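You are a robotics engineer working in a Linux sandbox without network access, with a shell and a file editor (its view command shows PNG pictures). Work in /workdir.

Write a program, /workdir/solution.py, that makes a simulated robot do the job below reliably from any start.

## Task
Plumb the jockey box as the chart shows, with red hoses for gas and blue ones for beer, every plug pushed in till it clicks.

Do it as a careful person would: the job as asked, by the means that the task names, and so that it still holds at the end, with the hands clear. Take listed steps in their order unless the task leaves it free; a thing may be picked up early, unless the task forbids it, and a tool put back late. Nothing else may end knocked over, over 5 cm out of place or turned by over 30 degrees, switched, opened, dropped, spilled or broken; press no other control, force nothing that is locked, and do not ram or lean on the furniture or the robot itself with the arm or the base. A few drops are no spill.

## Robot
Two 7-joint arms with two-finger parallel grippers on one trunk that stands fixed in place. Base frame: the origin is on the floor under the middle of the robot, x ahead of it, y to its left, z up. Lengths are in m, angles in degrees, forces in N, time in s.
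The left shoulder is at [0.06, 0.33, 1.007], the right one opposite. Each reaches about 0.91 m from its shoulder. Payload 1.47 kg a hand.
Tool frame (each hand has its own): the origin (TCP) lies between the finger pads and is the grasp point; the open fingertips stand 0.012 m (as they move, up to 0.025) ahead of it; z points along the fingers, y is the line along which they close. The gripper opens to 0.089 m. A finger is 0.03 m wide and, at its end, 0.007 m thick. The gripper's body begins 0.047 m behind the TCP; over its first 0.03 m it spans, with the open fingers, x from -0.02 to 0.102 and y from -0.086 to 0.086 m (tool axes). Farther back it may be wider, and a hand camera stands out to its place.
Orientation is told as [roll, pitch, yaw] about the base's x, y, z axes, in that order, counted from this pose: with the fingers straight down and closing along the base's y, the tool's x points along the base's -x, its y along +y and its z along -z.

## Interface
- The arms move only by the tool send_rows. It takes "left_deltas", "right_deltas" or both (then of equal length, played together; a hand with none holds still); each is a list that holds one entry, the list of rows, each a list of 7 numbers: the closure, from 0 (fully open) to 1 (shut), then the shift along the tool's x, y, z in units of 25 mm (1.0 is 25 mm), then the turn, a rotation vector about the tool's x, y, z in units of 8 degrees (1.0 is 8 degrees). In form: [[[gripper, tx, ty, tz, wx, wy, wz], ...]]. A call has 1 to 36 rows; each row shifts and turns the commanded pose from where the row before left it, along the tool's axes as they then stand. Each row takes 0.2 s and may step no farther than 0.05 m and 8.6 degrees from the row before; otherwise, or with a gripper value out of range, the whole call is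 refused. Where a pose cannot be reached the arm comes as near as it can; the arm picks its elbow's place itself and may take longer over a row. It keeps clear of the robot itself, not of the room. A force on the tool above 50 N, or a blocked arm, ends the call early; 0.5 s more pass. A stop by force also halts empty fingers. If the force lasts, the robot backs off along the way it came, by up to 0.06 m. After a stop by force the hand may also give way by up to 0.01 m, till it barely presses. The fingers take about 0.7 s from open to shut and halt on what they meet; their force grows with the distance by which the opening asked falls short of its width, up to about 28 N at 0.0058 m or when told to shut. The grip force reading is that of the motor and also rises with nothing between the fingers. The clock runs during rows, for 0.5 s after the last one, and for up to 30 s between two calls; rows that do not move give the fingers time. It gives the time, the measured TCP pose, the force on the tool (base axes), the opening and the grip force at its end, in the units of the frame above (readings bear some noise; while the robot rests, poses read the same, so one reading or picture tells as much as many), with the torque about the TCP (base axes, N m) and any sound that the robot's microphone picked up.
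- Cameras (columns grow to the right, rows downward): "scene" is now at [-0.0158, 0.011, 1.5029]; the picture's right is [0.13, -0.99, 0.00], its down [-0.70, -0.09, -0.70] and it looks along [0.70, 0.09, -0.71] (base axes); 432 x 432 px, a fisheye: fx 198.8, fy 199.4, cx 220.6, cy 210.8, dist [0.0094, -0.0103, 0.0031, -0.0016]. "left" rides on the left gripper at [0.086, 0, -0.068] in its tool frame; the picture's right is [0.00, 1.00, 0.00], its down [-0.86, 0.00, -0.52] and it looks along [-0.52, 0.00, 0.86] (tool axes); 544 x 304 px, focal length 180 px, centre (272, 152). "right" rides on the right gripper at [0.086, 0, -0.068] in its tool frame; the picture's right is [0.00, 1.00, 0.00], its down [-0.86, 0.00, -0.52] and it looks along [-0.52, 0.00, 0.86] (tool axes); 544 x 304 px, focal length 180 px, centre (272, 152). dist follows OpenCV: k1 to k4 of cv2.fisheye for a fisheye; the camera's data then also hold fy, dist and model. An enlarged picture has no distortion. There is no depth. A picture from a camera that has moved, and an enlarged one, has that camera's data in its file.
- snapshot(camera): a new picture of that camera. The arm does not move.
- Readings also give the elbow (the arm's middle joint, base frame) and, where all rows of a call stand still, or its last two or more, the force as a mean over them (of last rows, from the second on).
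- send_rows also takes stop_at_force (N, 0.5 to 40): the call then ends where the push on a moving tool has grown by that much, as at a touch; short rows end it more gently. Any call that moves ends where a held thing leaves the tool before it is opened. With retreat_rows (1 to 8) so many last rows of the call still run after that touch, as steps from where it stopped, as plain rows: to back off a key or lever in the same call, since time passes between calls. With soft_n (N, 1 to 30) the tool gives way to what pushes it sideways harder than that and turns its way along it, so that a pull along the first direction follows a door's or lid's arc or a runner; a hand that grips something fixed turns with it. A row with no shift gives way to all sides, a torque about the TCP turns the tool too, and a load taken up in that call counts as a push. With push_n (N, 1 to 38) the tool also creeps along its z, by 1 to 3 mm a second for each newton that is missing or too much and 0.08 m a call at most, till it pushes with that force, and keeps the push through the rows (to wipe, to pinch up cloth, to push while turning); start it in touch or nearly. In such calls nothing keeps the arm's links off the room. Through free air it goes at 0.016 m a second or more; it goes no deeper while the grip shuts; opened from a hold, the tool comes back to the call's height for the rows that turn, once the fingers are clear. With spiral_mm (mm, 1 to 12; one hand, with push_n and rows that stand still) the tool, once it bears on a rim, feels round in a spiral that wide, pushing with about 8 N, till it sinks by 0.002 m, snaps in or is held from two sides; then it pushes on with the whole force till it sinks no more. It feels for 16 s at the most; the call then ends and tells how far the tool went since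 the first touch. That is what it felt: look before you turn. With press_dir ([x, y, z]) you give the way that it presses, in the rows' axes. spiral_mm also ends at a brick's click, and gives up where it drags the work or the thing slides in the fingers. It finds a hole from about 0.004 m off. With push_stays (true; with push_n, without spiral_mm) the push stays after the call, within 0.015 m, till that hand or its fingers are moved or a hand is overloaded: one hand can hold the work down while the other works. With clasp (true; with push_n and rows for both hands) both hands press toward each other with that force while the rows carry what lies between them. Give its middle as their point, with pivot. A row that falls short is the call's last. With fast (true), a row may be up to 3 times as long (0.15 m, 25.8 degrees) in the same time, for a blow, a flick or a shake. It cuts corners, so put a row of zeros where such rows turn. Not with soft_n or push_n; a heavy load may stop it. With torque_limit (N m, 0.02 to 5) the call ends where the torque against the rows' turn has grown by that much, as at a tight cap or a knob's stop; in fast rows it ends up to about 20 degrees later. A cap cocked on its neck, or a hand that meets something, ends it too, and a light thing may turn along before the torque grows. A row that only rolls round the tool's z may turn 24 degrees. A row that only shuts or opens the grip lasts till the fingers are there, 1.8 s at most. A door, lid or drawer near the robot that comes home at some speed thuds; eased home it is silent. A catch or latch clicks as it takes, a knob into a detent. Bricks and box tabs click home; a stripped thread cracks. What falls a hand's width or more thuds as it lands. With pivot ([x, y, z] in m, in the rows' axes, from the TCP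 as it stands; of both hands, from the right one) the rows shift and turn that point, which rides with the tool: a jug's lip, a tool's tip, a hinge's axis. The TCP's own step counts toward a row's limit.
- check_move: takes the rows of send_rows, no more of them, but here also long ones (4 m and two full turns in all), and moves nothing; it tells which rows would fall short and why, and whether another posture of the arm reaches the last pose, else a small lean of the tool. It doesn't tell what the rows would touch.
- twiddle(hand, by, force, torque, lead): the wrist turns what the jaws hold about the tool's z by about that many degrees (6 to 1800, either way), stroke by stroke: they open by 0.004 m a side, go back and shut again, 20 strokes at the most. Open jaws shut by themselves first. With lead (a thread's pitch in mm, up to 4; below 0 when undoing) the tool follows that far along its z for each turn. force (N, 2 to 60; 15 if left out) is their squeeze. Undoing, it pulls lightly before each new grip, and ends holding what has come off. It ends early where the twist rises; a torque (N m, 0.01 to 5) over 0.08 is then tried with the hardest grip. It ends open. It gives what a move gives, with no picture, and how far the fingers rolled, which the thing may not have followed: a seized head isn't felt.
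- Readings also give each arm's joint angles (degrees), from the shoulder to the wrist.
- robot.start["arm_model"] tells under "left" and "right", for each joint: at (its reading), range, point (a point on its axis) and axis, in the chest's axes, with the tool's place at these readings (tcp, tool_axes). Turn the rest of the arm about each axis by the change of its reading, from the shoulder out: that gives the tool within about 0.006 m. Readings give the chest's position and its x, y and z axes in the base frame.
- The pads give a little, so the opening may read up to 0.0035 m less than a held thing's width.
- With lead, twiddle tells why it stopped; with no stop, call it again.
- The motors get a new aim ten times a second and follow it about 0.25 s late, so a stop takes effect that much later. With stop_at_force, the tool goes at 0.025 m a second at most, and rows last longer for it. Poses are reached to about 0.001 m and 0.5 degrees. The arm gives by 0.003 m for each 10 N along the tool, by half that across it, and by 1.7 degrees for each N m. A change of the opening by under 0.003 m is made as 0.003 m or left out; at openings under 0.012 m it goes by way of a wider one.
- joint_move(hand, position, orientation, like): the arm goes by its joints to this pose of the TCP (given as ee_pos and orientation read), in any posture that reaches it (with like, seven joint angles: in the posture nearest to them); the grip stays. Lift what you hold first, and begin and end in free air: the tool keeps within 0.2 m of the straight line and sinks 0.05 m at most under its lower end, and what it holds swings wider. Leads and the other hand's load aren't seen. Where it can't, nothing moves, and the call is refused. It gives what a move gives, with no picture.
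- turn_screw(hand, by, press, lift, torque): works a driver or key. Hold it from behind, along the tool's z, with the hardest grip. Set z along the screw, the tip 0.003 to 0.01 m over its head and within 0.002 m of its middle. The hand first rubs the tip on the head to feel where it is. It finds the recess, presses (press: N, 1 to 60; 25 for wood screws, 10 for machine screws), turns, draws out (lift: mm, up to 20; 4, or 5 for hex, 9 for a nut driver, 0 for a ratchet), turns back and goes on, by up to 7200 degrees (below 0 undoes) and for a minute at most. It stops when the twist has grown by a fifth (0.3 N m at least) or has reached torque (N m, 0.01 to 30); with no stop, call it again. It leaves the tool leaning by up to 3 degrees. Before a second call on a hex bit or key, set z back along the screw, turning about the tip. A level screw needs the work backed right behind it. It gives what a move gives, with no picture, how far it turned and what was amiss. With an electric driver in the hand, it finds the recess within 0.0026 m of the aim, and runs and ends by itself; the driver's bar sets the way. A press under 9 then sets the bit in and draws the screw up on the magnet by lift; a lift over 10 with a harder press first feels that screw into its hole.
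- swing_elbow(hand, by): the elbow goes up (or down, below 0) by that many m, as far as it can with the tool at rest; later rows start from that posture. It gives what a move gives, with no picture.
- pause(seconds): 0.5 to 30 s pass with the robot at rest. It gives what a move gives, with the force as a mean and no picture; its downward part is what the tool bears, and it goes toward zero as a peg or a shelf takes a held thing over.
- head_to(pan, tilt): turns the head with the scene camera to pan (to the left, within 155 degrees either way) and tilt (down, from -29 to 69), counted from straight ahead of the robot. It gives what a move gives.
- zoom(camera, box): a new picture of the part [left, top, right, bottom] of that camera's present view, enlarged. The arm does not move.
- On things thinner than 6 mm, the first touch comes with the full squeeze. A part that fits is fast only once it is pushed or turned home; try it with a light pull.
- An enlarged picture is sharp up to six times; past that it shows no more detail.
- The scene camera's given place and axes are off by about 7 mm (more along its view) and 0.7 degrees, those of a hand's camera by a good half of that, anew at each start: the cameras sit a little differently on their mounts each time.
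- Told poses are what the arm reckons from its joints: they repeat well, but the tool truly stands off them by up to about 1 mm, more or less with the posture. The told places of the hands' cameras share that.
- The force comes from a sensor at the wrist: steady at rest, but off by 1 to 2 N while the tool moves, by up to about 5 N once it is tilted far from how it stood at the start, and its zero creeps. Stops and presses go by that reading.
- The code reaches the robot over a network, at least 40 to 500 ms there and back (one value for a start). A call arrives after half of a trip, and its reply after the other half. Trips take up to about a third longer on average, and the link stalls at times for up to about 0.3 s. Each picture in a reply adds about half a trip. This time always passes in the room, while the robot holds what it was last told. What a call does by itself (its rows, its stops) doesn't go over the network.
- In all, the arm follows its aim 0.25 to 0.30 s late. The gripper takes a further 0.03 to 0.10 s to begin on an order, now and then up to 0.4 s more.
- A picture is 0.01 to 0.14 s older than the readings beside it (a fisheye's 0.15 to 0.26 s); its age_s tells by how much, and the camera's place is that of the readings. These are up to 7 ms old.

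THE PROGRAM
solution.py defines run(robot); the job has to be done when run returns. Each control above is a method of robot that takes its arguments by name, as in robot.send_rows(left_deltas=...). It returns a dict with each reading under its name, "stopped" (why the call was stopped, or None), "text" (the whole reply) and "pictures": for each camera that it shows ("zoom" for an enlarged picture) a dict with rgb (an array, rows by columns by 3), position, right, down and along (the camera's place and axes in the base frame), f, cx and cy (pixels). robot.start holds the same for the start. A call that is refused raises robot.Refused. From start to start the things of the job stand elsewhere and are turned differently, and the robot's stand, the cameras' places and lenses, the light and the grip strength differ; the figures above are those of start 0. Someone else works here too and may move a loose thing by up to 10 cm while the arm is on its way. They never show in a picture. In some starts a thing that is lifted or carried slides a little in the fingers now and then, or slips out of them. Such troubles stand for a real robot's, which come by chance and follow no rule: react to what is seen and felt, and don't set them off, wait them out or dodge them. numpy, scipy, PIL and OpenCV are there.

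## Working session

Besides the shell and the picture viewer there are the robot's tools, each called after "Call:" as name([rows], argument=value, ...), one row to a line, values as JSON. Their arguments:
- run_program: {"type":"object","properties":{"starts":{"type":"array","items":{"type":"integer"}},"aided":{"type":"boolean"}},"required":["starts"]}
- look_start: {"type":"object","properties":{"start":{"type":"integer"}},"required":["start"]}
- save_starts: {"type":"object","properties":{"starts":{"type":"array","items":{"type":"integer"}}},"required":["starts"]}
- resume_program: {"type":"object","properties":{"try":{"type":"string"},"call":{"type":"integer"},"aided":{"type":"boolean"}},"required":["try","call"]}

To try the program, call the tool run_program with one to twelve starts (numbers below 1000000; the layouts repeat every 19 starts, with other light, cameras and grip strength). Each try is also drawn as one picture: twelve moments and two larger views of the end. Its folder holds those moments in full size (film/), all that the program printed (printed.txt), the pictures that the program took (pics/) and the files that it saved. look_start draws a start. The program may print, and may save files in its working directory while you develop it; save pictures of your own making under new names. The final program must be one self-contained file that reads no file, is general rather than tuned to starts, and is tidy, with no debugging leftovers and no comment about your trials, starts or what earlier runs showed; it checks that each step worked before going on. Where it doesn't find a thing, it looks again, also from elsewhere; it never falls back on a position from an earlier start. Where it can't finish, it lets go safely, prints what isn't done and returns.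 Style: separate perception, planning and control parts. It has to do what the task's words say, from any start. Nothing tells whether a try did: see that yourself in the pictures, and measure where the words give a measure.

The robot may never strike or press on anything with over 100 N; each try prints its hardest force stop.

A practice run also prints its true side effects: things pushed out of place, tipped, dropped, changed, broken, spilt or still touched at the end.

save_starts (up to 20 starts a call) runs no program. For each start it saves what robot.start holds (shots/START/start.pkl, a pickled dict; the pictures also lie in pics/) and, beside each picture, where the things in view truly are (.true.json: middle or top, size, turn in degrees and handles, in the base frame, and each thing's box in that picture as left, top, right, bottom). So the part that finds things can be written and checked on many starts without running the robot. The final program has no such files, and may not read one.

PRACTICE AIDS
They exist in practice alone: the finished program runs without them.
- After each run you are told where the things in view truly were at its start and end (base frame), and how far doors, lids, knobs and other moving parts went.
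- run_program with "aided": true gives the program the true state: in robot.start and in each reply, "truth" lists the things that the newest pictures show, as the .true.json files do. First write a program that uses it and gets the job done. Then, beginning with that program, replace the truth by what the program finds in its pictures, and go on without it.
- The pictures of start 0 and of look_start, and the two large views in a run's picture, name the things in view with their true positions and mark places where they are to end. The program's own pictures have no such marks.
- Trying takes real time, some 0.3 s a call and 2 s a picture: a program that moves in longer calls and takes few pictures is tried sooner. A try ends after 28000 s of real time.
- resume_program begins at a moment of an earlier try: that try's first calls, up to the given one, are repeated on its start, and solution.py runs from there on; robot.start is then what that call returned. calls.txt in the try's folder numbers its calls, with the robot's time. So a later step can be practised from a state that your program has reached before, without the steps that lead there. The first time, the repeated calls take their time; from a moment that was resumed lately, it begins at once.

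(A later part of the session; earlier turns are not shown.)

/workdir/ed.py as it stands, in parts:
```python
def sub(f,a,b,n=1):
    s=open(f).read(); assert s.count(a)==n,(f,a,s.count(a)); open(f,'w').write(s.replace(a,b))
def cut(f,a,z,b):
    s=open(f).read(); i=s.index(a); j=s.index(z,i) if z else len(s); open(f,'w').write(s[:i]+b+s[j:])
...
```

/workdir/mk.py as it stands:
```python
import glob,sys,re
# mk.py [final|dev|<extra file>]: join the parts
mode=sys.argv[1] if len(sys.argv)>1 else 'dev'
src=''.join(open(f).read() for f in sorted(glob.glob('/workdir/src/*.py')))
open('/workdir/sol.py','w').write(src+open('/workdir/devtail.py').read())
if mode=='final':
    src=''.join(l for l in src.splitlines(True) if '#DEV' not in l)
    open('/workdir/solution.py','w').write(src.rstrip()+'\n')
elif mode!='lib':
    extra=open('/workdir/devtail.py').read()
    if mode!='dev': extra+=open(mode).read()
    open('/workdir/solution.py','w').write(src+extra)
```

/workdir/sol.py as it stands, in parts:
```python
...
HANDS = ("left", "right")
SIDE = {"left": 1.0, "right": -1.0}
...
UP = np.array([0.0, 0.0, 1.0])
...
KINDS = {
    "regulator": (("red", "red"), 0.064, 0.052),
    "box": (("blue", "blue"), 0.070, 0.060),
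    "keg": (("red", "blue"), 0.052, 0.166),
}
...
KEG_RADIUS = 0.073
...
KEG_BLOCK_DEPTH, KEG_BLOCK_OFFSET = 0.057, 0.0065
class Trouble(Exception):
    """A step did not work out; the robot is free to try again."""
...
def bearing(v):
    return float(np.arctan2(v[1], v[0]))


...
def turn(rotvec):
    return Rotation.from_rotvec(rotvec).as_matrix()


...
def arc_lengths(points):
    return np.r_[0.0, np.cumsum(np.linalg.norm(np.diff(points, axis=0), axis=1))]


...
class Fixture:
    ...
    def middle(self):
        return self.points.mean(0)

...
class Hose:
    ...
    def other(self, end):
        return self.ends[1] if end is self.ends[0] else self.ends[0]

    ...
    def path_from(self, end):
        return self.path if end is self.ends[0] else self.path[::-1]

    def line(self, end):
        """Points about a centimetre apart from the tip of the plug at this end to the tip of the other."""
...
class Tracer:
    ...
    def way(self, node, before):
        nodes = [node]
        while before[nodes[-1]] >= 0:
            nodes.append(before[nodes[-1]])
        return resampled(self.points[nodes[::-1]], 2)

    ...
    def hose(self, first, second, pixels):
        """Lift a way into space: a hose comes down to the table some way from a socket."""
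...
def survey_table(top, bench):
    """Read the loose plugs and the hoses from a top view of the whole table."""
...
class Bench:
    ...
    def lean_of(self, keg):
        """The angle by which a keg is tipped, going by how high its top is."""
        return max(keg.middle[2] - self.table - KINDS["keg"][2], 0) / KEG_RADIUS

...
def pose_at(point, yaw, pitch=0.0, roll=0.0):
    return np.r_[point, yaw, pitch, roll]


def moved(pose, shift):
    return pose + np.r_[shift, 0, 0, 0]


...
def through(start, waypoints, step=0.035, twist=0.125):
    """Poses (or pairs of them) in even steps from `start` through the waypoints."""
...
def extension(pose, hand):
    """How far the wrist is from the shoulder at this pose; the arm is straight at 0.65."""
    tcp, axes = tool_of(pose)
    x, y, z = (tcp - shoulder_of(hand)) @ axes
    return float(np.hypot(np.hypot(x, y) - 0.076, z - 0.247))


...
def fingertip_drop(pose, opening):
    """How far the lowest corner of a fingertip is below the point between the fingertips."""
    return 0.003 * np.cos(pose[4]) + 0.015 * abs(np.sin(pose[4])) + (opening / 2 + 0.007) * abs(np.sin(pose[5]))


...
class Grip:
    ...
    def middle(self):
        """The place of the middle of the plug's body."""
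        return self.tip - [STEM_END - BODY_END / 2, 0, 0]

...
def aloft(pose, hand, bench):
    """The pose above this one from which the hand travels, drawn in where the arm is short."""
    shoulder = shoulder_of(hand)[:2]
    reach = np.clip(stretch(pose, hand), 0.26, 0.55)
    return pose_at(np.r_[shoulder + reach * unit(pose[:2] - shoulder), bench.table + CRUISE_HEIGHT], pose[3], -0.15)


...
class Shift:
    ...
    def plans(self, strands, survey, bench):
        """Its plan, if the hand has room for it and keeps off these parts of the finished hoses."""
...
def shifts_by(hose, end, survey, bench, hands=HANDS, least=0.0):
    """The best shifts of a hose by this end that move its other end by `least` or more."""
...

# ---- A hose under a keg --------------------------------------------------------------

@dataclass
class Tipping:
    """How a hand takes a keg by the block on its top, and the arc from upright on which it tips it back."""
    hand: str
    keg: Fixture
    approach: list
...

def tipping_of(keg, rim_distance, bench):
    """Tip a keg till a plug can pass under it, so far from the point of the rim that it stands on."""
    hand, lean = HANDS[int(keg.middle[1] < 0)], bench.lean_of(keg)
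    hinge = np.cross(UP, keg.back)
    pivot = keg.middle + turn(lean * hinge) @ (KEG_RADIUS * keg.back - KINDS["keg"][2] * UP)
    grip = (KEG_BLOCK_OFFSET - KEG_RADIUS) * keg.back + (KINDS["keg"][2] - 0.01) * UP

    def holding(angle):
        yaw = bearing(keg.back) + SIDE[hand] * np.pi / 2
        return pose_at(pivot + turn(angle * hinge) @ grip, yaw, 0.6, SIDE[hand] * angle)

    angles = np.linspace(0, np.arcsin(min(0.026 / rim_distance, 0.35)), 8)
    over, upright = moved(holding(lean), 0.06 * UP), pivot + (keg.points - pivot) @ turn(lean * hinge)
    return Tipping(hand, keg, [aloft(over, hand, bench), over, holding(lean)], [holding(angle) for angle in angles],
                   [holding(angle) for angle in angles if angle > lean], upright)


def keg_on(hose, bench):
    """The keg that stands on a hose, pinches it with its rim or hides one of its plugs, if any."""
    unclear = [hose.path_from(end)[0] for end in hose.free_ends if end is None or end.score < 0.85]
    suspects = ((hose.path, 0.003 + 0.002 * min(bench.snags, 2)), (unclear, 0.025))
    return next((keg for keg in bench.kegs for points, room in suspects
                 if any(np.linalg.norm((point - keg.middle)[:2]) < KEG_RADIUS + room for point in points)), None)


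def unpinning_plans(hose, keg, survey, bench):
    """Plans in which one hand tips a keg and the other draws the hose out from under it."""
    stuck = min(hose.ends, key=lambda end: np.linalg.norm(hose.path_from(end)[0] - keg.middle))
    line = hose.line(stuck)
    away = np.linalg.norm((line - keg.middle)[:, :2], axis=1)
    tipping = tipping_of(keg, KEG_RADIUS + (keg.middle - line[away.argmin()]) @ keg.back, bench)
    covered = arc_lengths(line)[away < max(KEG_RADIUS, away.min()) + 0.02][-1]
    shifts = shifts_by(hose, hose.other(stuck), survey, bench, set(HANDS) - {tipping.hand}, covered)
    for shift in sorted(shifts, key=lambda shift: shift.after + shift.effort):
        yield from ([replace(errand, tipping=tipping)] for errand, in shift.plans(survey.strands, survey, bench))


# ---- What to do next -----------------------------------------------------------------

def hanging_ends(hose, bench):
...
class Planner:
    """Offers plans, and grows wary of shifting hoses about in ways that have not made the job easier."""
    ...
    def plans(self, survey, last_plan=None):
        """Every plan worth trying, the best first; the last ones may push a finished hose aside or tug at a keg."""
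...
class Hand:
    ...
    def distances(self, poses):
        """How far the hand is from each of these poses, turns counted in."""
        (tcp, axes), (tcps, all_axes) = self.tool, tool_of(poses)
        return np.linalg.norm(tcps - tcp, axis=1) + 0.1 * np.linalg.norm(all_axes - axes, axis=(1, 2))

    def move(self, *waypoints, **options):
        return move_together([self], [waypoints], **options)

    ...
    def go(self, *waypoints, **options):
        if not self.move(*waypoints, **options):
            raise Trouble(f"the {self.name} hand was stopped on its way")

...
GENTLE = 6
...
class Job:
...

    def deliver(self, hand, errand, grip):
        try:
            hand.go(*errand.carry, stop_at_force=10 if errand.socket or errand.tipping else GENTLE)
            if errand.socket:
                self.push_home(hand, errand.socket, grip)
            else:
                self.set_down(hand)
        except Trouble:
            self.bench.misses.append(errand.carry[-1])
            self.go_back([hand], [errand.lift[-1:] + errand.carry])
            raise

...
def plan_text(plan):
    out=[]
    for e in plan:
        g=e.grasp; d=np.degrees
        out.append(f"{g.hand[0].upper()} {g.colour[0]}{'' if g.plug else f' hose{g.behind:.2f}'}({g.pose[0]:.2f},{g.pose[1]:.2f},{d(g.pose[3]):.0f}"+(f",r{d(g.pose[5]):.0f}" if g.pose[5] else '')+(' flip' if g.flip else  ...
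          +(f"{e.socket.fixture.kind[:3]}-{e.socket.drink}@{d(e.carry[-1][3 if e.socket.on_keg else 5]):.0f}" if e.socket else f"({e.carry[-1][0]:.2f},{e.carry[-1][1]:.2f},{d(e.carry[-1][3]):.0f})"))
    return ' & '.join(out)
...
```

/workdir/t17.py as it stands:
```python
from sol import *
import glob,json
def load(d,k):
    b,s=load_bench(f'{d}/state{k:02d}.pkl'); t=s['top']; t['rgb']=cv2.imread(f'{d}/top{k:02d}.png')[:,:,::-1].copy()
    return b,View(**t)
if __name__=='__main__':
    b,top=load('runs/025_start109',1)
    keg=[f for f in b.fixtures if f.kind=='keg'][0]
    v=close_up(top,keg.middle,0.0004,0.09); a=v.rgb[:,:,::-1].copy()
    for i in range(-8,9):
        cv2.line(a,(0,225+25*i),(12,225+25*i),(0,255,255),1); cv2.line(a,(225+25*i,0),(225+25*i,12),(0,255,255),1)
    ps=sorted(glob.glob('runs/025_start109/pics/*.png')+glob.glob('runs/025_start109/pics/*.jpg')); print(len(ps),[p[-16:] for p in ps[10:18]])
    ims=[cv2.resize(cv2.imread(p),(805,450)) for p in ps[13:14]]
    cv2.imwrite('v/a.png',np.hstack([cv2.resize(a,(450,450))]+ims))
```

```bash
cd /workdir && grep -v truth runs/042_start278/log.txt | cut -c1-200; grep truth runs/042_start278/log.txt | grep -i "keg\|plug" | cut -c1-260 | head -40; python - <<'EOF'
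import cv2,glob,numpy as np
fs=sorted(glob.glob('/workdir/runs/042_start278/[abc]?.jpg'))
ims=[cv2.resize(cv2.imread(f),(400,333)) for f in fs]
for i,f in zip(ims,fs): cv2.putText(i,f[-6:-4],(5,25),0,1,(0,255,255),2)
ims+= [ims[0]*0]*(-len(ims)%4)
cv2.imwrite('/workdir/v/m.png',np.vstack([np.hstack(ims[i:i+4]) for i in range(0,len(ims),4)]))
EOF
```

```text
   t180.0 r [0.5491, -0.1522, 0.8834] [-0.1, 0.3, -96.4] F[0.2, 0.3, -0.4] T[-0.04, 0.02, -0.01] w0.0175 q[24, 13, -4, 111, 2, 56, -65] {'stop_at_force': 10} 
L [-6.8  0.4 -2.2]
   t182.9 r [0.5423, -0.1641, 0.9308] [0.0, -0.2, -96.4] F[0.2, 0.2, 0.2] T[-0.02, 0.03, 0.0] w0.0175 q[23, 8, -4, 109, 0, 62, -65] {'stop_at_force': 10} 
L [-6.6  0.2 -2.3]
   t185.1 r [0.5371, -0.1714, 0.9597] [0.0, -0.2, -96.4] F[0.6, 1.6, -1.1] T[0.01, 0.05, -0.01] w0.0175 q[23, 6, -4, 108, 0, 67, -65] {'stop_at_force': 10} 
L [-6.6  0.1 -2.1]
   t186.9 r [0.5348, -0.1764, 0.9796] [0.1, 0.2, -96.5] F[0.5, -0.1, 0.1] T[0.0, 0.06, 0.0] w0.0175 q[22, 4, -5, 106, 1, 69, -66] {'stop_at_force': 10} 
L [-6.6  0.1 -2.4]
   t188.1 r [0.5342, -0.1821, 0.979] [0.0, 0.2, -96.5] F[0.2, 0.0, -0.1] T[-0.01, 0.02, -0.01] w0.0175 q[22, 4, -5, 107, 1, 69, -67] {'stop_at_force': 6} 
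L [-6.5  0.2 -2.4]
   t189.3 r [0.5345, -0.188, 0.9789] [0.0, 0.2, -96.5] F[0.2, 0.1, -0.1] T[-0.02, 0.03, 0.0] w0.0175 q[22, 4, -5, 107, 1, 69, -67] {'stop_at_force': 6} 
L [-6.4  0.2 -2.6]
   t190.6 r [0.5345, -0.1945, 0.9789] [0.1, 0.2, -96.6] F[0.0, 0.0, -0.1] T[-0.01, 0.0, -0.01] w0.0175 q[21, 3, -6, 108, 1, 69, -68] {'stop_at_force': 6} 
L [-6.5  0.3 -2.5]
   t191.9 r [0.535, -0.2003, 0.9788] [0.0, 0.2, -96.5] F[0.3, 0.2, -0.2] T[-0.02, 0.04, 0.0] w0.0175 q[21, 3, -6, 108, 1, 69, -69] {'stop_at_force': 6} 
L [-6.6  0.2 -2.3]
   t200.0 r [0.5304, -0.211, 0.8002] [0.1, 0.3, -96.6] F[0.4, -0.1, 0.2] T[0.0, 0.08, 0.0] w0.0175 q[22, 15, -8, 124, 4, 41, -72] {'stop_at_force': 10} 
   t202.3 r [0.5227, -0.2403, 0.8004] [0.0, 0.2, -96.6] F[0.5, 0.0, 0.1] T[-0.03, 0.08, -0.01] w0.0175 q[20, 13, -10, 127, 4, 40, -75] {'stop_at_force': 6} 
L [-6.2  0.2 -2.7]
   t204.5 r [0.5145, -0.2701, 0.8008] [0.1, 0.2, -96.6] F[0.3, 0.2, -0.1] T[-0.03, 0.04, -0.01] w0.0175 q[18, 11, -11, 130, 4, 39, -79] {'stop_at_force': 6} 
L [-6.5  0.1 -2.6]
   t206.7 r [0.5065, -0.3006, 0.8007] [0.0, 0.2, -96.6] F[-0.2, 0.2, 0.3] T[-0.03, -0.02, -0.01] w0.0175 q[16, 9, -12, 133, 3, 38, -82] {'stop_at_force': 6} 
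L [-6.4  0.2 -2.5]
   t208.9 r [0.4987, -0.3307, 0.8011] [0.0, 0.3, -96.6] F[0.2, 0.1, -0.1] T[-0.01, 0.03, -0.01] w0.0175 q[13, 8, -13, 134, 3, 38, -86] {'stop_at_force': 6} 
L [-6.4  0.2 -2.4]
   t211.2 r [0.4907, -0.3606, 0.8014] [0.1, 0.3, -96.5] F[0.3, 0.1, 0.1] T[0.0, 0.05, -0.01] w0.0175 q[11, 6, -15, 136, 3, 38, -90] {'stop_at_force': 6} 
L [-6.5  0.3 -2.5]
   t213.4 r [0.4834, -0.3901, 0.8013] [0.1, 0.3, -96.5] F[0.1, -0.2, 0.0] T[0.04, 0.02, 0.0] w0.0175 q[8, 6, -16, 137, 3, 38, -94] {'stop_at_force': 6} 
L [-6.3  0.3 -2.6]
   truth a0 {'name': 'blue hose plug', 'centre': [0.437, 0.394, 0.748], 'size': [0.017, 0.017, 0.055], 'yaw': -124.0, 'tilt': 90, 'foot_top_z': [0.74, 0.757]}
   truth a0 {'name': 'blue hose plug', 'centre': [0.392, -0.298, 0.748], 'size': [0.017, 0.017, 0.055], 'yaw': -172.0, 'tilt': 90, 'foot_top_z': [0.74, 0.757]}
   truth a0 {'name': 'red hose plug', 'centre': [0.38, 0.357, 0.748], 'size': [0.017, 0.017, 0.055], 'yaw': -163.0, 'tilt': 90, 'foot_top_z': [0.74, 0.757]}
   truth a0 {'name': 'red hose plug', 'centre': [0.464, -0.325, 0.748], 'size': [0.017, 0.017, 0.055], 'yaw': -167.0, 'tilt': 90, 'foot_top_z': [0.74, 0.757]}
   truth a0 {'name': 'blue hose plug', 'centre': [0.503, 0.451, 0.748], 'size': [0.017, 0.017, 0.055], 'yaw': 178.0, 'tilt': 90, 'foot_top_z': [0.74, 0.757]}
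   truth a0 {'name': 'blue hose plug', 'centre': [0.5, -0.24, 0.748], 'size': [0.017, 0.017, 0.055], 'yaw': 175.0, 'tilt': 90, 'foot_top_z': [0.74, 0.757]}
   truth a0 {'name': 'red hose plug', 'centre': [0.658, 0.534, 0.748], 'size': [0.017, 0.017, 0.055], 'yaw': 163.0, 'tilt': 90, 'foot_top_z': [0.74, 0.757]}
   truth a0 {'name': 'red hose plug', 'centre': [0.563, -0.137, 0.789], 'size': [0.017, 0.017, 0.055], 'yaw': -5.0, 'tilt': 90, 'foot_top_z': [0.778, 0.799]}
   truth a0 {'name': 'small stout keg', 'centre': [0.672, 0.384, 0.835], 'size': [0.146, 0.146, 0.166], 'yaw': -86.0, 'tilt': 12, 'foot_top_z': [0.738, 0.933]}
   truth a0 {'name': 'small cider keg', 'centre': [0.662, -0.274, 0.823], 'size': [0.146, 0.146, 0.166], 'yaw': -91.0, 'tilt': 0, 'foot_top_z': [0.74, 0.906]}
   truth a1 {'name': 'blue hose plug', 'centre': [0.437, 0.394, 0.748], 'size': [0.017, 0.017, 0.055], 'yaw': -124.0, 'tilt': 90, 'foot_top_z': [0.74, 0.757]}
   truth a1 {'name': 'blue hose plug', 'centre': [0.392, -0.298, 0.748], 'size': [0.017, 0.017, 0.055], 'yaw': -172.0, 'tilt': 90, 'foot_top_z': [0.74, 0.757]}
   truth a1 {'name': 'red hose plug', 'centre': [0.38, 0.357, 0.748], 'size': [0.017, 0.017, 0.055], 'yaw': -163.0, 'tilt': 90, 'foot_top_z': [0.74, 0.757]}
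   truth a1 {'name': 'red hose plug', 'centre': [0.464, -0.325, 0.748], 'size': [0.017, 0.017, 0.055], 'yaw': -167.0, 'tilt': 90, 'foot_top_z': [0.74, 0.757]}
   truth a1 {'name': 'blue hose plug', 'centre': [0.503, 0.451, 0.748], 'size': [0.017, 0.017, 0.055], 'yaw': 178.0, 'tilt': 90, 'foot_top_z': [0.74, 0.757]}
   truth a1 {'name': 'blue hose plug', 'centre': [0.5, -0.24, 0.748], 'size': [0.017, 0.017, 0.055], 'yaw': 175.0, 'tilt': 90, 'foot_top_z': [0.74, 0.757]}
   truth a1 {'name': 'red hose plug', 'centre': [0.647, 0.496, 0.748], 'size': [0.017, 0.017, 0.055], 'yaw': 157.0, 'tilt': 90, 'foot_top_z': [0.74, 0.757]}
   truth a1 {'name': 'red hose plug', 'centre': [0.548, -0.162, 0.884], 'size': [0.017, 0.017, 0.055], 'yaw': -7.0, 'tilt': 90, 'foot_top_z': [0.874, 0.895]}
   truth a1 {'name': 'small stout keg', 'centre': [0.672, 0.384, 0.835], 'size': [0.146, 0.146, 0.166], 'yaw': -86.0, 'tilt': 12, 'foot_top_z': [0.738, 0.933]}
   truth a1 {'name': 'small cider keg', 'centre': [0.662, -0.274, 0.823], 'size': [0.146, 0.146, 0.166], 'yaw': -91.0, 'tilt': 0, 'foot_top_z': [0.74, 0.906]}
   truth a2 {'name': 'blue hose plug', 'centre': [0.437, 0.394, 0.748], 'size': [0.017, 0.017, 0.055], 'yaw': -124.0, 'tilt': 90, 'foot_top_z': [0.74, 0.757]}
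   truth a2 {'name': 'blue hose plug', 'centre': [0.392, -0.298, 0.748], 'size': [0.017, 0.017, 0.055], 'yaw': -172.0, 'tilt': 90, 'foot_top_z': [0.74, 0.757]}
   truth a2 {'name': 'red hose plug', 'centre': [0.38, 0.357, 0.748], 'size': [0.017, 0.017, 0.055], 'yaw': -163.0, 'tilt': 90, 'foot_top_z': [0.74, 0.757]}
   truth a2 {'name': 'red hose plug', 'centre': [0.464, -0.325, 0.748], 'size': [0.017, 0.017, 0.055], 'yaw': -167.0, 'tilt': 90, 'foot_top_z': [0.74, 0.757]}
   truth a2 {'name': 'blue hose plug', 'centre': [0.503, 0.451, 0.748], 'size': [0.017, 0.017, 0.055], 'yaw': 178.0, 'tilt': 90, 'foot_top_z': [0.74, 0.757]}
   truth a2 {'name': 'blue hose plug', 'centre': [0.5, -0.24, 0.748], 'size': [0.017, 0.017, 0.055], 'yaw': 175.0, 'tilt': 90, 'foot_top_z': [0.74, 0.757]}
   truth a2 {'name': 'red hose plug', 'centre': [0.643, 0.47, 0.748], 'size': [0.017, 0.017, 0.055], 'yaw': 133.0, 'tilt': 90, 'foot_top_z': [0.74, 0.757]}
   truth a2 {'name': 'red hose plug', 'centre': [0.541, -0.174, 0.932], 'size': [0.017, 0.017, 0.055], 'yaw': -5.0, 'tilt': 90, 'foot_top_z': [0.921, 0.942]}
   truth a2 {'name': 'small stout keg', 'centre': [0.672, 0.384, 0.835], 'size': [0.146, 0.146, 0.166], 'yaw': -86.0, 'tilt': 12, 'foot_top_z': [0.738, 0.933]}
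   truth a2 {'name': 'small cider keg', 'centre': [0.662, -0.274, 0.823], 'size': [0.146, 0.146, 0.166], 'yaw': -91.0, 'tilt': 0, 'foot_top_z': [0.74, 0.906]}
   truth a3 {'name': 'blue hose plug', 'centre': [0.437, 0.394, 0.748], 'size': [0.017, 0.017, 0.055], 'yaw': -124.0, 'tilt': 90, 'foot_top_z': [0.74, 0.757]}
   truth a3 {'name': 'blue hose plug', 'centre': [0.392, -0.298, 0.748], 'size': [0.017, 0.017, 0.055], 'yaw': -172.0, 'tilt': 90, 'foot_top_z': [0.74, 0.757]}
   truth a3 {'name': 'red hose plug', 'centre': [0.38, 0.357, 0.748], 'size': [0.017, 0.017, 0.055], 'yaw': -163.0, 'tilt': 90, 'foot_top_z': [0.74, 0.757]}
   truth a3 {'name': 'red hose plug', 'centre': [0.464, -0.325, 0.748], 'size': [0.017, 0.017, 0.055], 'yaw': -167.0, 'tilt': 90, 'foot_top_z': [0.74, 0.757]}
   truth a3 {'name': 'blue hose plug', 'centre': [0.503, 0.451, 0.748], 'size': [0.017, 0.017, 0.055], 'yaw': 178.0, 'tilt': 90, 'foot_top_z': [0.74, 0.757]}
   truth a3 {'name': 'blue hose plug', 'centre': [0.5, -0.24, 0.748], 'size': [0.017, 0.017, 0.055], 'yaw': 175.0, 'tilt': 90, 'foot_top_z': [0.74, 0.757]}
   truth a3 {'name': 'red hose plug', 'centre': [0.643, 0.469, 0.748], 'size': [0.017, 0.017, 0.055], 'yaw': -167.0, 'tilt': 90, 'foot_top_z': [0.74, 0.757]}
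   truth a3 {'name': 'red hose plug', 'centre': [0.536, -0.181, 0.961], 'size': [0.017, 0.017, 0.055], 'yaw': -5.0, 'tilt': 90, 'foot_top_z': [0.95, 0.971]}
   truth a3 {'name': 'small stout keg', 'centre': [0.672, 0.384, 0.835], 'size': [0.146, 0.146, 0.166], 'yaw': -86.0, 'tilt': 12, 'foot_top_z': [0.738, 0.933]}
   truth a3 {'name': 'small cider keg', 'centre': [0.662, -0.274, 0.823], 'size': [0.146, 0.146, 0.166], 'yaw': -91.0, 'tilt': 0, 'foot_top_z': [0.74, 0.906]}
```

View /workdir/v/m.png

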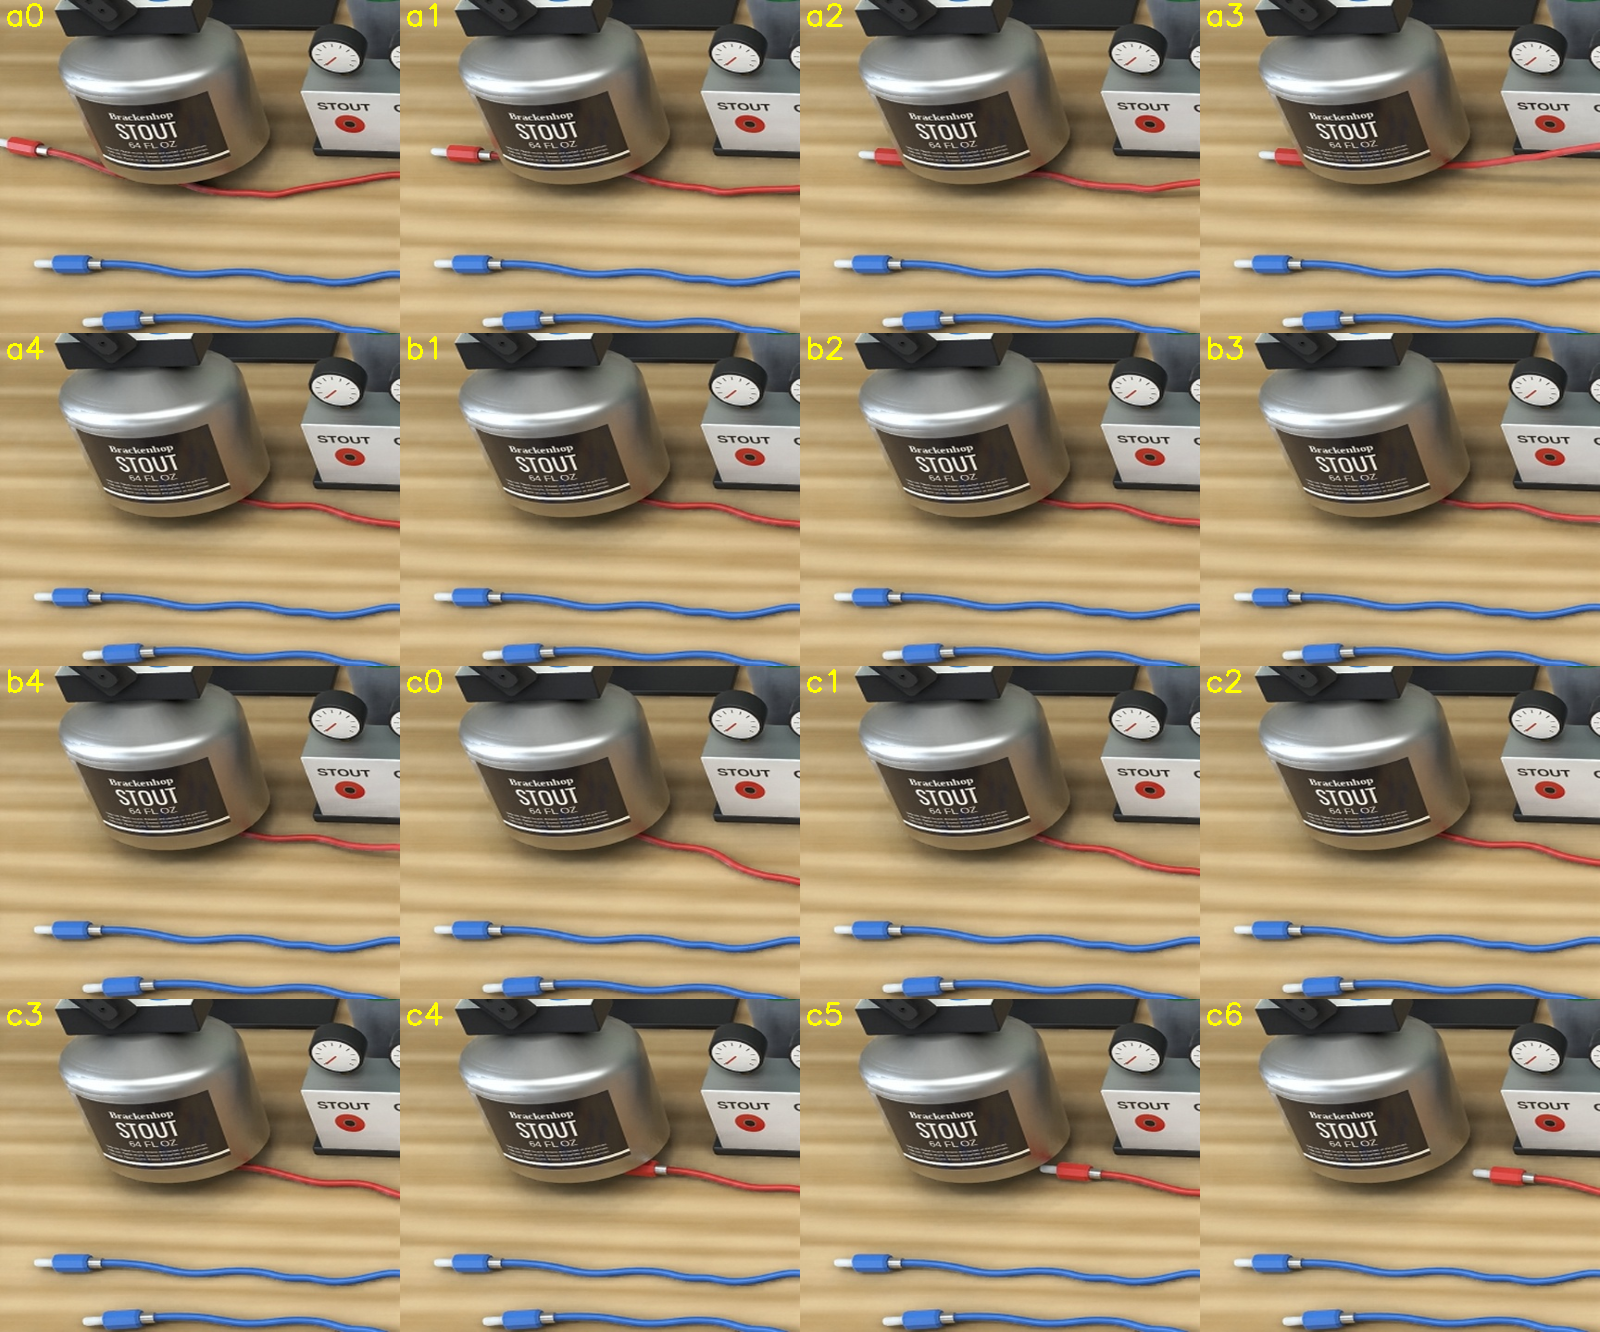

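```bash
cd /workdir && cat ed.py && cat > p1.py <<'EOF'
from ed import *
cut(L,'def tipping_of(keg, rim_distance, bench):','def keg_on(hose, bench):','''def tipping_of(keg, hand, pitch, bench):
    """Tip a keg back as far as the arm reaches with the hand at this pitch; None if that is too little."""
    lean, hinge, height = bench.lean_of(keg), np.cross(UP, keg.back), KINDS["keg"][2]
    pivot = keg.middle + turn(lean * hinge) @ (KEG_RADIUS * keg.back - height * UP)
    upright = pose_at(pivot, bearing(keg.back) + SIDE[hand] * np.pi / 2, pitch)
    grip = (KEG_BLOCK_OFFSET - KEG_RADIUS) * keg.back + (height - 0.021 + fingertip_drop(upright, 0)) * UP

    def holding(angle):
        return pose_at(pivot + turn(angle * hinge) @ grip, *upright[3:5], SIDE[hand] * angle)

    angles = [angle for angle in np.linspace(0, MOST_TILT, 15) if extension(holding(angle), hand) < 0.661]
    if max(angles, default=0) < lean + 0.1:
        return None
    over = moved(holding(lean), 0.06 * UP)
    return Tipping(hand, keg, [aloft(over, hand, bench), over, holding(lean)], [holding(angle) for angle in angles],
                   [holding(angle) for angle in angles if angle > lean],
                   pivot + (keg.points - pivot) @ turn(lean * hinge))


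''')
cut(L,'def unpinning_plans(hose, keg, survey, bench):','# ---- What to do next','''def unpinning_plans(hose, keg, survey, bench):
    """Plans in which one hand tips a keg and the other draws the hose out from under it, low if it can."""
    stuck = min(hose.ends, key=lambda end: np.linalg.norm(hose.path_from(end)[0] - keg.middle))
    line, (near, far) = hose.line(stuck), HANDS if keg.middle[1] > 0 else HANDS[::-1]
    away = np.linalg.norm((line - keg.middle)[:, :2], axis=1)
    covered = arc_lengths(line)[away < max(KEG_RADIUS, away.min()) + 0.02][-1]
    tippings = list(filter(None, (tipping_of(keg, near, pitch, bench) for pitch in (1.4, 0.6))))
    shifts = shifts_by(hose, hose.other(stuck), survey, bench, [far], covered)
    for shift in sorted(shifts, key=lambda shift: shift.after + shift.effort + (shift.root is not None)):
        for (errand,), tipping in itertools.product(shift.plans(survey.strands, survey, bench), tippings):
            yield [replace(errand, tipping=tipping)]


''')
sub(L,'''# ---- A hose under a keg --------------------------------------------------------------

''','''# ---- A hose under a keg --------------------------------------------------------------

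# Tipped by so many radians, a keg lets a plug pass under its middle and is still far from falling over.
MOST_TILT = 0.36


''')
sub(J,'''    def deliver(self, hand, errand, grip):
        try:
            hand.go(*errand.carry, stop_at_force=10 if errand.socket or errand.tipping else GENTLE)
            if errand.socket:
''','''    def tug(self, hand, way):
        """Draw a hose this way; where it catches, ease back a little and pull again."""
        poses = through(hand.pose, way, step=0.02)
        for _ in range(4):
            if hand.move(*poses, stop_at_force=8):
                return
            poses = poses[max(np.argmin(hand.distances(poses)) - 1, 0):]
        raise Trouble("the hose is caught under the keg")

    def deliver(self, hand, errand, grip):
        try:
            if errand.tipping:
                self.tug(hand, errand.carry)
            else:
                hand.go(*errand.carry, stop_at_force=10 if errand.socket else GENTLE)
            if errand.socket:
''')
EOF
python p1.py && python mk.py lib && cat > t44.py <<'EOF'
from t17 import *
import sys
for d in sys.argv[1:]:
    d,k=d.split(':')
    b,top=load('runs/'+d,int(k)); sv=survey_table(top,b)
    print('==',d,k)
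    for P in itertools.islice(Planner(b).plans(sv),8):
        t=P[0].tipping
        print('   >',plan_text(P),t and (t.arc[-1][4].round(1),np.degrees(t.arc[-1][5]).round(1)))
EOF
python t44.py 041_start267:1 041_start272:1 041_start278:1 041_start278:2 040_start261:1
```

```text
def sub(f,a,b,n=1):
    s=open(f).read(); assert s.count(a)==n,(f,a,s.count(a)); open(f,'w').write(s.replace(a,b))
def cut(f,a,z,b):
    s=open(f).read(); i=s.index(a); j=s.index(z,i) if z else len(s); open(f,'w').write(s[:i]+b+s[j:])
H,P,O,B,M,L,C,J=['/workdir/src/'+n for n in ('0_head.py','1_perception.py','2_hoses.py','3_bench.py','4_model.py','5_plans.py','6_control.py','7_job.py')]
== 041_start267 1
   > R r(0.39,-0.09,-92 TIP) o32 -> (0.33,-0.39,-102) (np.float64(1.4), np.float64(20.6))
   > R r(0.39,-0.09,-92 TIP) o32 -> (0.33,-0.39,-102) (np.float64(0.6), np.float64(20.6))
   > R r(0.39,-0.09,-272 flip TIP) o32 -> (0.33,-0.39,-282) (np.float64(1.4), np.float64(20.6))
   > R r(0.39,-0.09,-272 flip TIP) o32 -> (0.33,-0.39,-282) (np.float64(0.6), np.float64(20.6))
   > R r(0.39,-0.09,-92,r-9 TIP) o27 -> (0.33,-0.39,-102) (np.float64(1.4), np.float64(20.6))
   > R r(0.39,-0.09,-92,r-9 TIP) o27 -> (0.33,-0.39,-102) (np.float64(0.6), np.float64(20.6))
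   > R r(0.39,-0.09,-92,r9 TIP) o27 -> (0.33,-0.39,-102) (np.float64(1.4), np.float64(20.6))
   > R r(0.39,-0.09,-92,r9 TIP) o27 -> (0.33,-0.39,-102) (np.float64(0.6), np.float64(20.6))
== 041_start272 1
   > L b hose0.13(0.56,0.06,90,r-11 TIP) o18 -> (0.54,0.39,93) (np.float64(1.4), np.float64(-19.2))
   > L b hose0.13(0.56,0.06,90,r-11 TIP) o18 -> (0.54,0.39,93) (np.float64(0.6), np.float64(-13.3))
   > L b hose0.13(0.56,0.06,90,r-11 TIP) o18 -> (0.54,0.41,93) (np.float64(1.4), np.float64(-19.2))
   > L b hose0.13(0.56,0.06,90,r-11 TIP) o18 -> (0.54,0.41,93) (np.float64(0.6), np.float64(-13.3))
   > L b hose0.13(0.56,0.06,270,r11 flip TIP) o18 -> (0.54,0.39,273) (np.float64(1.4), np.float64(-19.2))
   > L b hose0.13(0.56,0.06,270,r11 flip TIP) o18 -> (0.54,0.39,273) (np.float64(0.6), np.float64(-13.3))
   > L b hose0.13(0.56,0.06,270,r11 flip TIP) o18 -> (0.54,0.41,273) (np.float64(1.4), np.float64(-19.2))
   > L b hose0.13(0.56,0.06,270,r11 flip TIP) o18 -> (0.54,0.41,273) (np.float64(0.6), np.float64(-13.3))
== 041_start278 1
   > R r(0.59,-0.14,-97,r17 TIP) o27 -> (0.39,-0.51,-104) (np.float64(1.4), np.float64(19.2))
   > R r(0.59,-0.14,-97,r17 TIP) o27 -> (0.39,-0.51,-104) (np.float64(0.6), np.float64(13.3))
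   > R r(0.59,-0.14,-97,r24 TIP) o27 -> (0.39,-0.51,-104) (np.float64(1.4), np.float64(19.2))
   > R r(0.59,-0.14,-97,r24 TIP) o27 -> (0.39,-0.51,-104) (np.float64(0.6), np.float64(13.3))
   > R r(0.59,-0.14,-277,r-17 flip TIP) o27 -> (0.39,-0.51,-284) (np.float64(1.4), np.float64(19.2))
   > R r(0.59,-0.14,-277,r-17 flip TIP) o27 -> (0.39,-0.51,-284) (np.float64(0.6), np.float64(13.3))
   > R r hose0.04(0.60,-0.09,-97,r11 TIP) o18 -> (0.48,-0.48,-100) (np.float64(1.4), np.float64(19.2))
   > R r hose0.04(0.60,-0.09,-97,r11 TIP) o18 -> (0.48,-0.48,-100) (np.float64(0.6), np.float64(13.3))
== 041_start278 2
   > R r hose0.04(0.53,-0.21,-95 TIP) o18 -> (0.48,-0.48,-100) (np.float64(0.6), np.float64(8.8))
   > R r hose0.06(0.53,-0.20,-96 TIP) o26 -> (0.49,-0.47,-100) (np.float64(0.6), np.float64(8.8))
   > R r hose0.04(0.53,-0.21,-275 flip TIP) o18 -> (0.48,-0.48,-280) (np.float64(0.6), np.float64(8.8))
   > R r hose0.04(0.53,-0.21,-95,r11 TIP) o18 -> (0.48,-0.48,-100) (np.float64(0.6), np.float64(8.8))
   > R r hose0.06(0.53,-0.20,-276 flip TIP) o26 -> (0.49,-0.47,-280) (np.float64(0.6), np.float64(8.8))
   > R r hose0.04(0.53,-0.21,-95 TIP) o18 -> (0.47,-0.48,-101) (np.float64(0.6), np.float64(8.8))
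   > R r hose0.04(0.53,-0.21,-275,r-11 flip TIP) o18 -> (0.48,-0.48,-280) (np.float64(0.6), np.float64(8.8))
   > R r hose0.06(0.53,-0.20,-96,r-11 TIP) o18 -> (0.49,-0.47,-100) (np.float64(0.6), np.float64(8.8))
== 040_start261 1
   > L b(0.49,0.23,97,r-24 TIP) o27 -> (0.30,0.61,104) (np.float64(1.4), np.float64(-20.6))
   > L b(0.49,0.23,97,r-24 TIP) o27 -> (0.30,0.61,104) (np.float64(0.6), np.float64(-20.6))
   > L b(0.49,0.23,277,r24 flip TIP) o27 -> (0.30,0.61,284) (np.float64(1.4), np.float64(-20.6))
   > L b(0.49,0.23,277,r24 flip TIP) o27 -> (0.30,0.61,284) (np.float64(0.6), np.float64(-20.6))
   > L b(0.49,0.23,97,r-24 TIP) o27 -> (0.31,0.59,104) (np.float64(1.4), np.float64(-20.6))
   > L b(0.49,0.23,97,r-24 TIP) o27 -> (0.31,0.59,104) (np.float64(0.6), np.float64(-20.6))
   > L b(0.49,0.23,277,r24 flip TIP) o27 -> (0.31,0.59,284) (np.float64(1.4), np.float64(-20.6))
   > L b(0.49,0.23,277,r24 flip TIP) o27 -> (0.31,0.59,284) (np.float64(0.6), np.float64(-20.6))
```

```bash
cd /workdir && grep -n "follow" runs/041_start278/log.txt | head; cat > t45.py <<'EOF'
from t17 import *
for k in (1,2,3):
    b,top=load('runs/041_start278',k)
    keg=max(b.kegs,key=lambda k:k.middle[1]); print(keg.points.round(4),np.degrees(bearing(keg.back)),np.degrees(b.lean_of(keg)))
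    for p in (1.4,0.6):
        t=tipping_of(keg,'left',p,b); print(p,t and [round(extension(a,'left'),3) for a in t.arc])
EOF
python t45.py; grep -n "class Fixture" -A28 src/1_perception.py; python - <<'EOF'
import cv2
a=cv2.imread('/workdir/runs/041_start278/top02.png'); print(a.shape)
cv2.imwrite('/workdir/v/m.png',a[150:600,250:750])
EOF
```

```text
65:   follow keg [[19.2, -13.4], [10.0, -18.1]]
315:   follow keg [[2.8, 5.5]]
792:   follow keg [[-3.2, -1.1]]
855:   follow keg [[-7.0, -3.1]]
906:   follow keg [[-3.9, -3.0]]
910:   follow keg [[-5.2, -3.2]]
977:   follow keg [[-3.3, -2.1]]
978:   follow keg [[-3.2, -1.8]]
1023:   follow keg [[-3.5, -2.0]]
1024:   follow keg [[-3.2, -1.7]]
[[0.6591 0.4063 0.9085]
 [0.6631 0.3544 0.908 ]] 4.429859991309347 1.8408139207487977
1.4 [0.594, 0.599, 0.604, 0.609, 0.614, 0.619, 0.624, 0.629, 0.634, 0.639, 0.644, 0.649, 0.655, 0.66]
0.6 [0.561, 0.571, 0.581, 0.591, 0.601, 0.611, 0.621, 0.631, 0.642, 0.652]
[[0.6783 0.3928 0.9083]
 [0.6731 0.3363 0.9083]] -5.251500128595699 1.8408139207487977
1.4 None
0.6 [0.596, 0.605, 0.615, 0.625, 0.635, 0.644, 0.654]
[[0.6783 0.3928 0.9083]
 [0.6731 0.3363 0.9083]] -5.251500128595699 1.8408139207487977
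1.4 None
0.6 [0.596, 0.605, 0.615, 0.625, 0.635, 0.644, 0.654]
137:class Fixture:
138-    """A keg, the regulator or the jockey box, placed by its two sockets."""
139-    kind: str
140-    points: np.ndarray
141-    drinks: tuple = ()
142-
143-    @property
144-    def colours(self):
145-        return KINDS[self.kind][0]
146-
147-    @property
148-    def middle(self):
149-        return self.points.mean(0)
150-
151-    @property
152-    def back(self):
153-        """The level direction from its front to its back."""
154-        return unit(np.cross(self.points[0] - self.points[1], UP))
155-
156-    @property
157-    def inward(self):
158-        """The direction in which a plug goes in."""
159-        return -UP if self.kind == "keg" else self.back
160-
161-
162-def find_fixtures(view):
163-    """Pair the rings up into fixtures; the table's height follows from the rings' spacing."""
164-    rings = find_rings(view)
165-    best = None
(949, 1700, 3)
```

View /workdir/v/m.png

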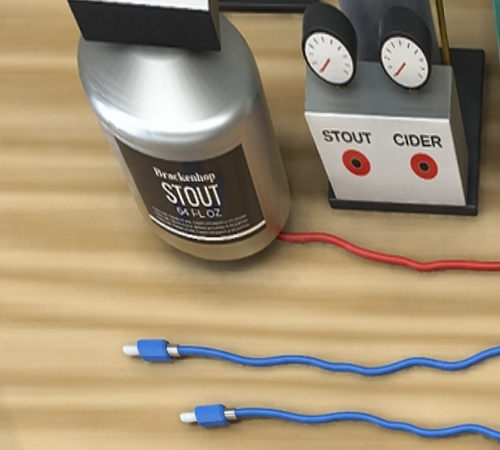

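```bash
cd /workdir && cat > p1.py <<'EOF'
from ed import *
sub(L,'''    tippings = list(filter(None, (tipping_of(keg, near, pitch, bench) for pitch in (1.4, 0.6))))
''','''    tippings = sorted((tipping_of(keg, near, pitch, bench) for pitch in (0.6, 1.0, 1.4)), key=lambda way: -len(way.back))
''')
sub(L,'''        for (errand,), tipping in itertools.product(shift.plans(survey.strands, survey, bench), tippings):
            yield [replace(errand, tipping=tipping)]
''','''        for errand, in shift.plans(survey.strands, survey, bench):
            yield from ([replace(errand, tipping=tipping)] for tipping in tippings if len(tipping.back) > 3)
''')
sub(L,'''with the hand at this pitch; None if that is too little."""''','''with the hand at this pitch."""''')
sub(L,'''    if max(angles, default=0) < lean + 0.1:
        return None
''','')
sub(L,'''(0.6, 1.0, 1.4)), key=lambda way: -len(way.back))''','''(0.6, 1.0, 1.4)),
                      key=lambda tipping: -len(tipping.back))''')
EOF
python p1.py && python mk.py dev && python t44.py 041_start267:1 041_start272:1 041_start278:1 041_start278:2 040_start261:1 | cut -c1-130 | awk '/==/{n=0} n++<4'
```

```text
== 041_start267 1
   > R r(0.39,-0.09,-92 TIP) o32 -> (0.33,-0.39,-102) (np.float64(0.6), np.float64(20.6))
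   > R r(0.39,-0.09,-92 TIP) o32 -> (0.33,-0.39,-102) (np.float64(1.0), np.float64(20.6))
   > R r(0.39,-0.09,-92 TIP) o32 -> (0.33,-0.39,-102) (np.float64(1.4), np.float64(20.6))
== 041_start272 1
   > L b hose0.13(0.56,0.06,90,r-11 TIP) o18 -> (0.54,0.39,93) (np.float64(1.4), np.float64(-19.2))
   > L b hose0.13(0.56,0.06,90,r-11 TIP) o18 -> (0.54,0.39,93) (np.float64(1.0), np.float64(-14.7))
   > L b hose0.13(0.56,0.06,90,r-11 TIP) o18 -> (0.54,0.39,93) (np.float64(0.6), np.float64(-13.3))
== 041_start278 1
   > R r(0.59,-0.14,-97,r17 TIP) o27 -> (0.39,-0.51,-104) (np.float64(1.4), np.float64(19.2))
   > R r(0.59,-0.14,-97,r17 TIP) o27 -> (0.39,-0.51,-104) (np.float64(1.0), np.float64(14.7))
   > R r(0.59,-0.14,-97,r17 TIP) o27 -> (0.39,-0.51,-104) (np.float64(0.6), np.float64(13.3))
== 041_start278 2
   > R r hose0.04(0.53,-0.21,-95 TIP) o18 -> (0.48,-0.48,-100) (np.float64(0.6), np.float64(8.8))
   > R r hose0.04(0.53,-0.21,-95 TIP) o18 -> (0.48,-0.48,-100) (np.float64(1.0), np.float64(7.4))
   > R r hose0.06(0.53,-0.20,-96 TIP) o26 -> (0.49,-0.47,-100) (np.float64(0.6), np.float64(8.8))
== 040_start261 1
   > L b(0.49,0.23,97,r-24 TIP) o27 -> (0.30,0.61,104) (np.float64(0.6), np.float64(-20.6))
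   > L b(0.49,0.23,97,r-24 TIP) o27 -> (0.30,0.61,104) (np.float64(1.0), np.float64(-20.6))
   > L b(0.49,0.23,97,r-24 TIP) o27 -> (0.30,0.61,104) (np.float64(1.4), np.float64(-20.6))
```

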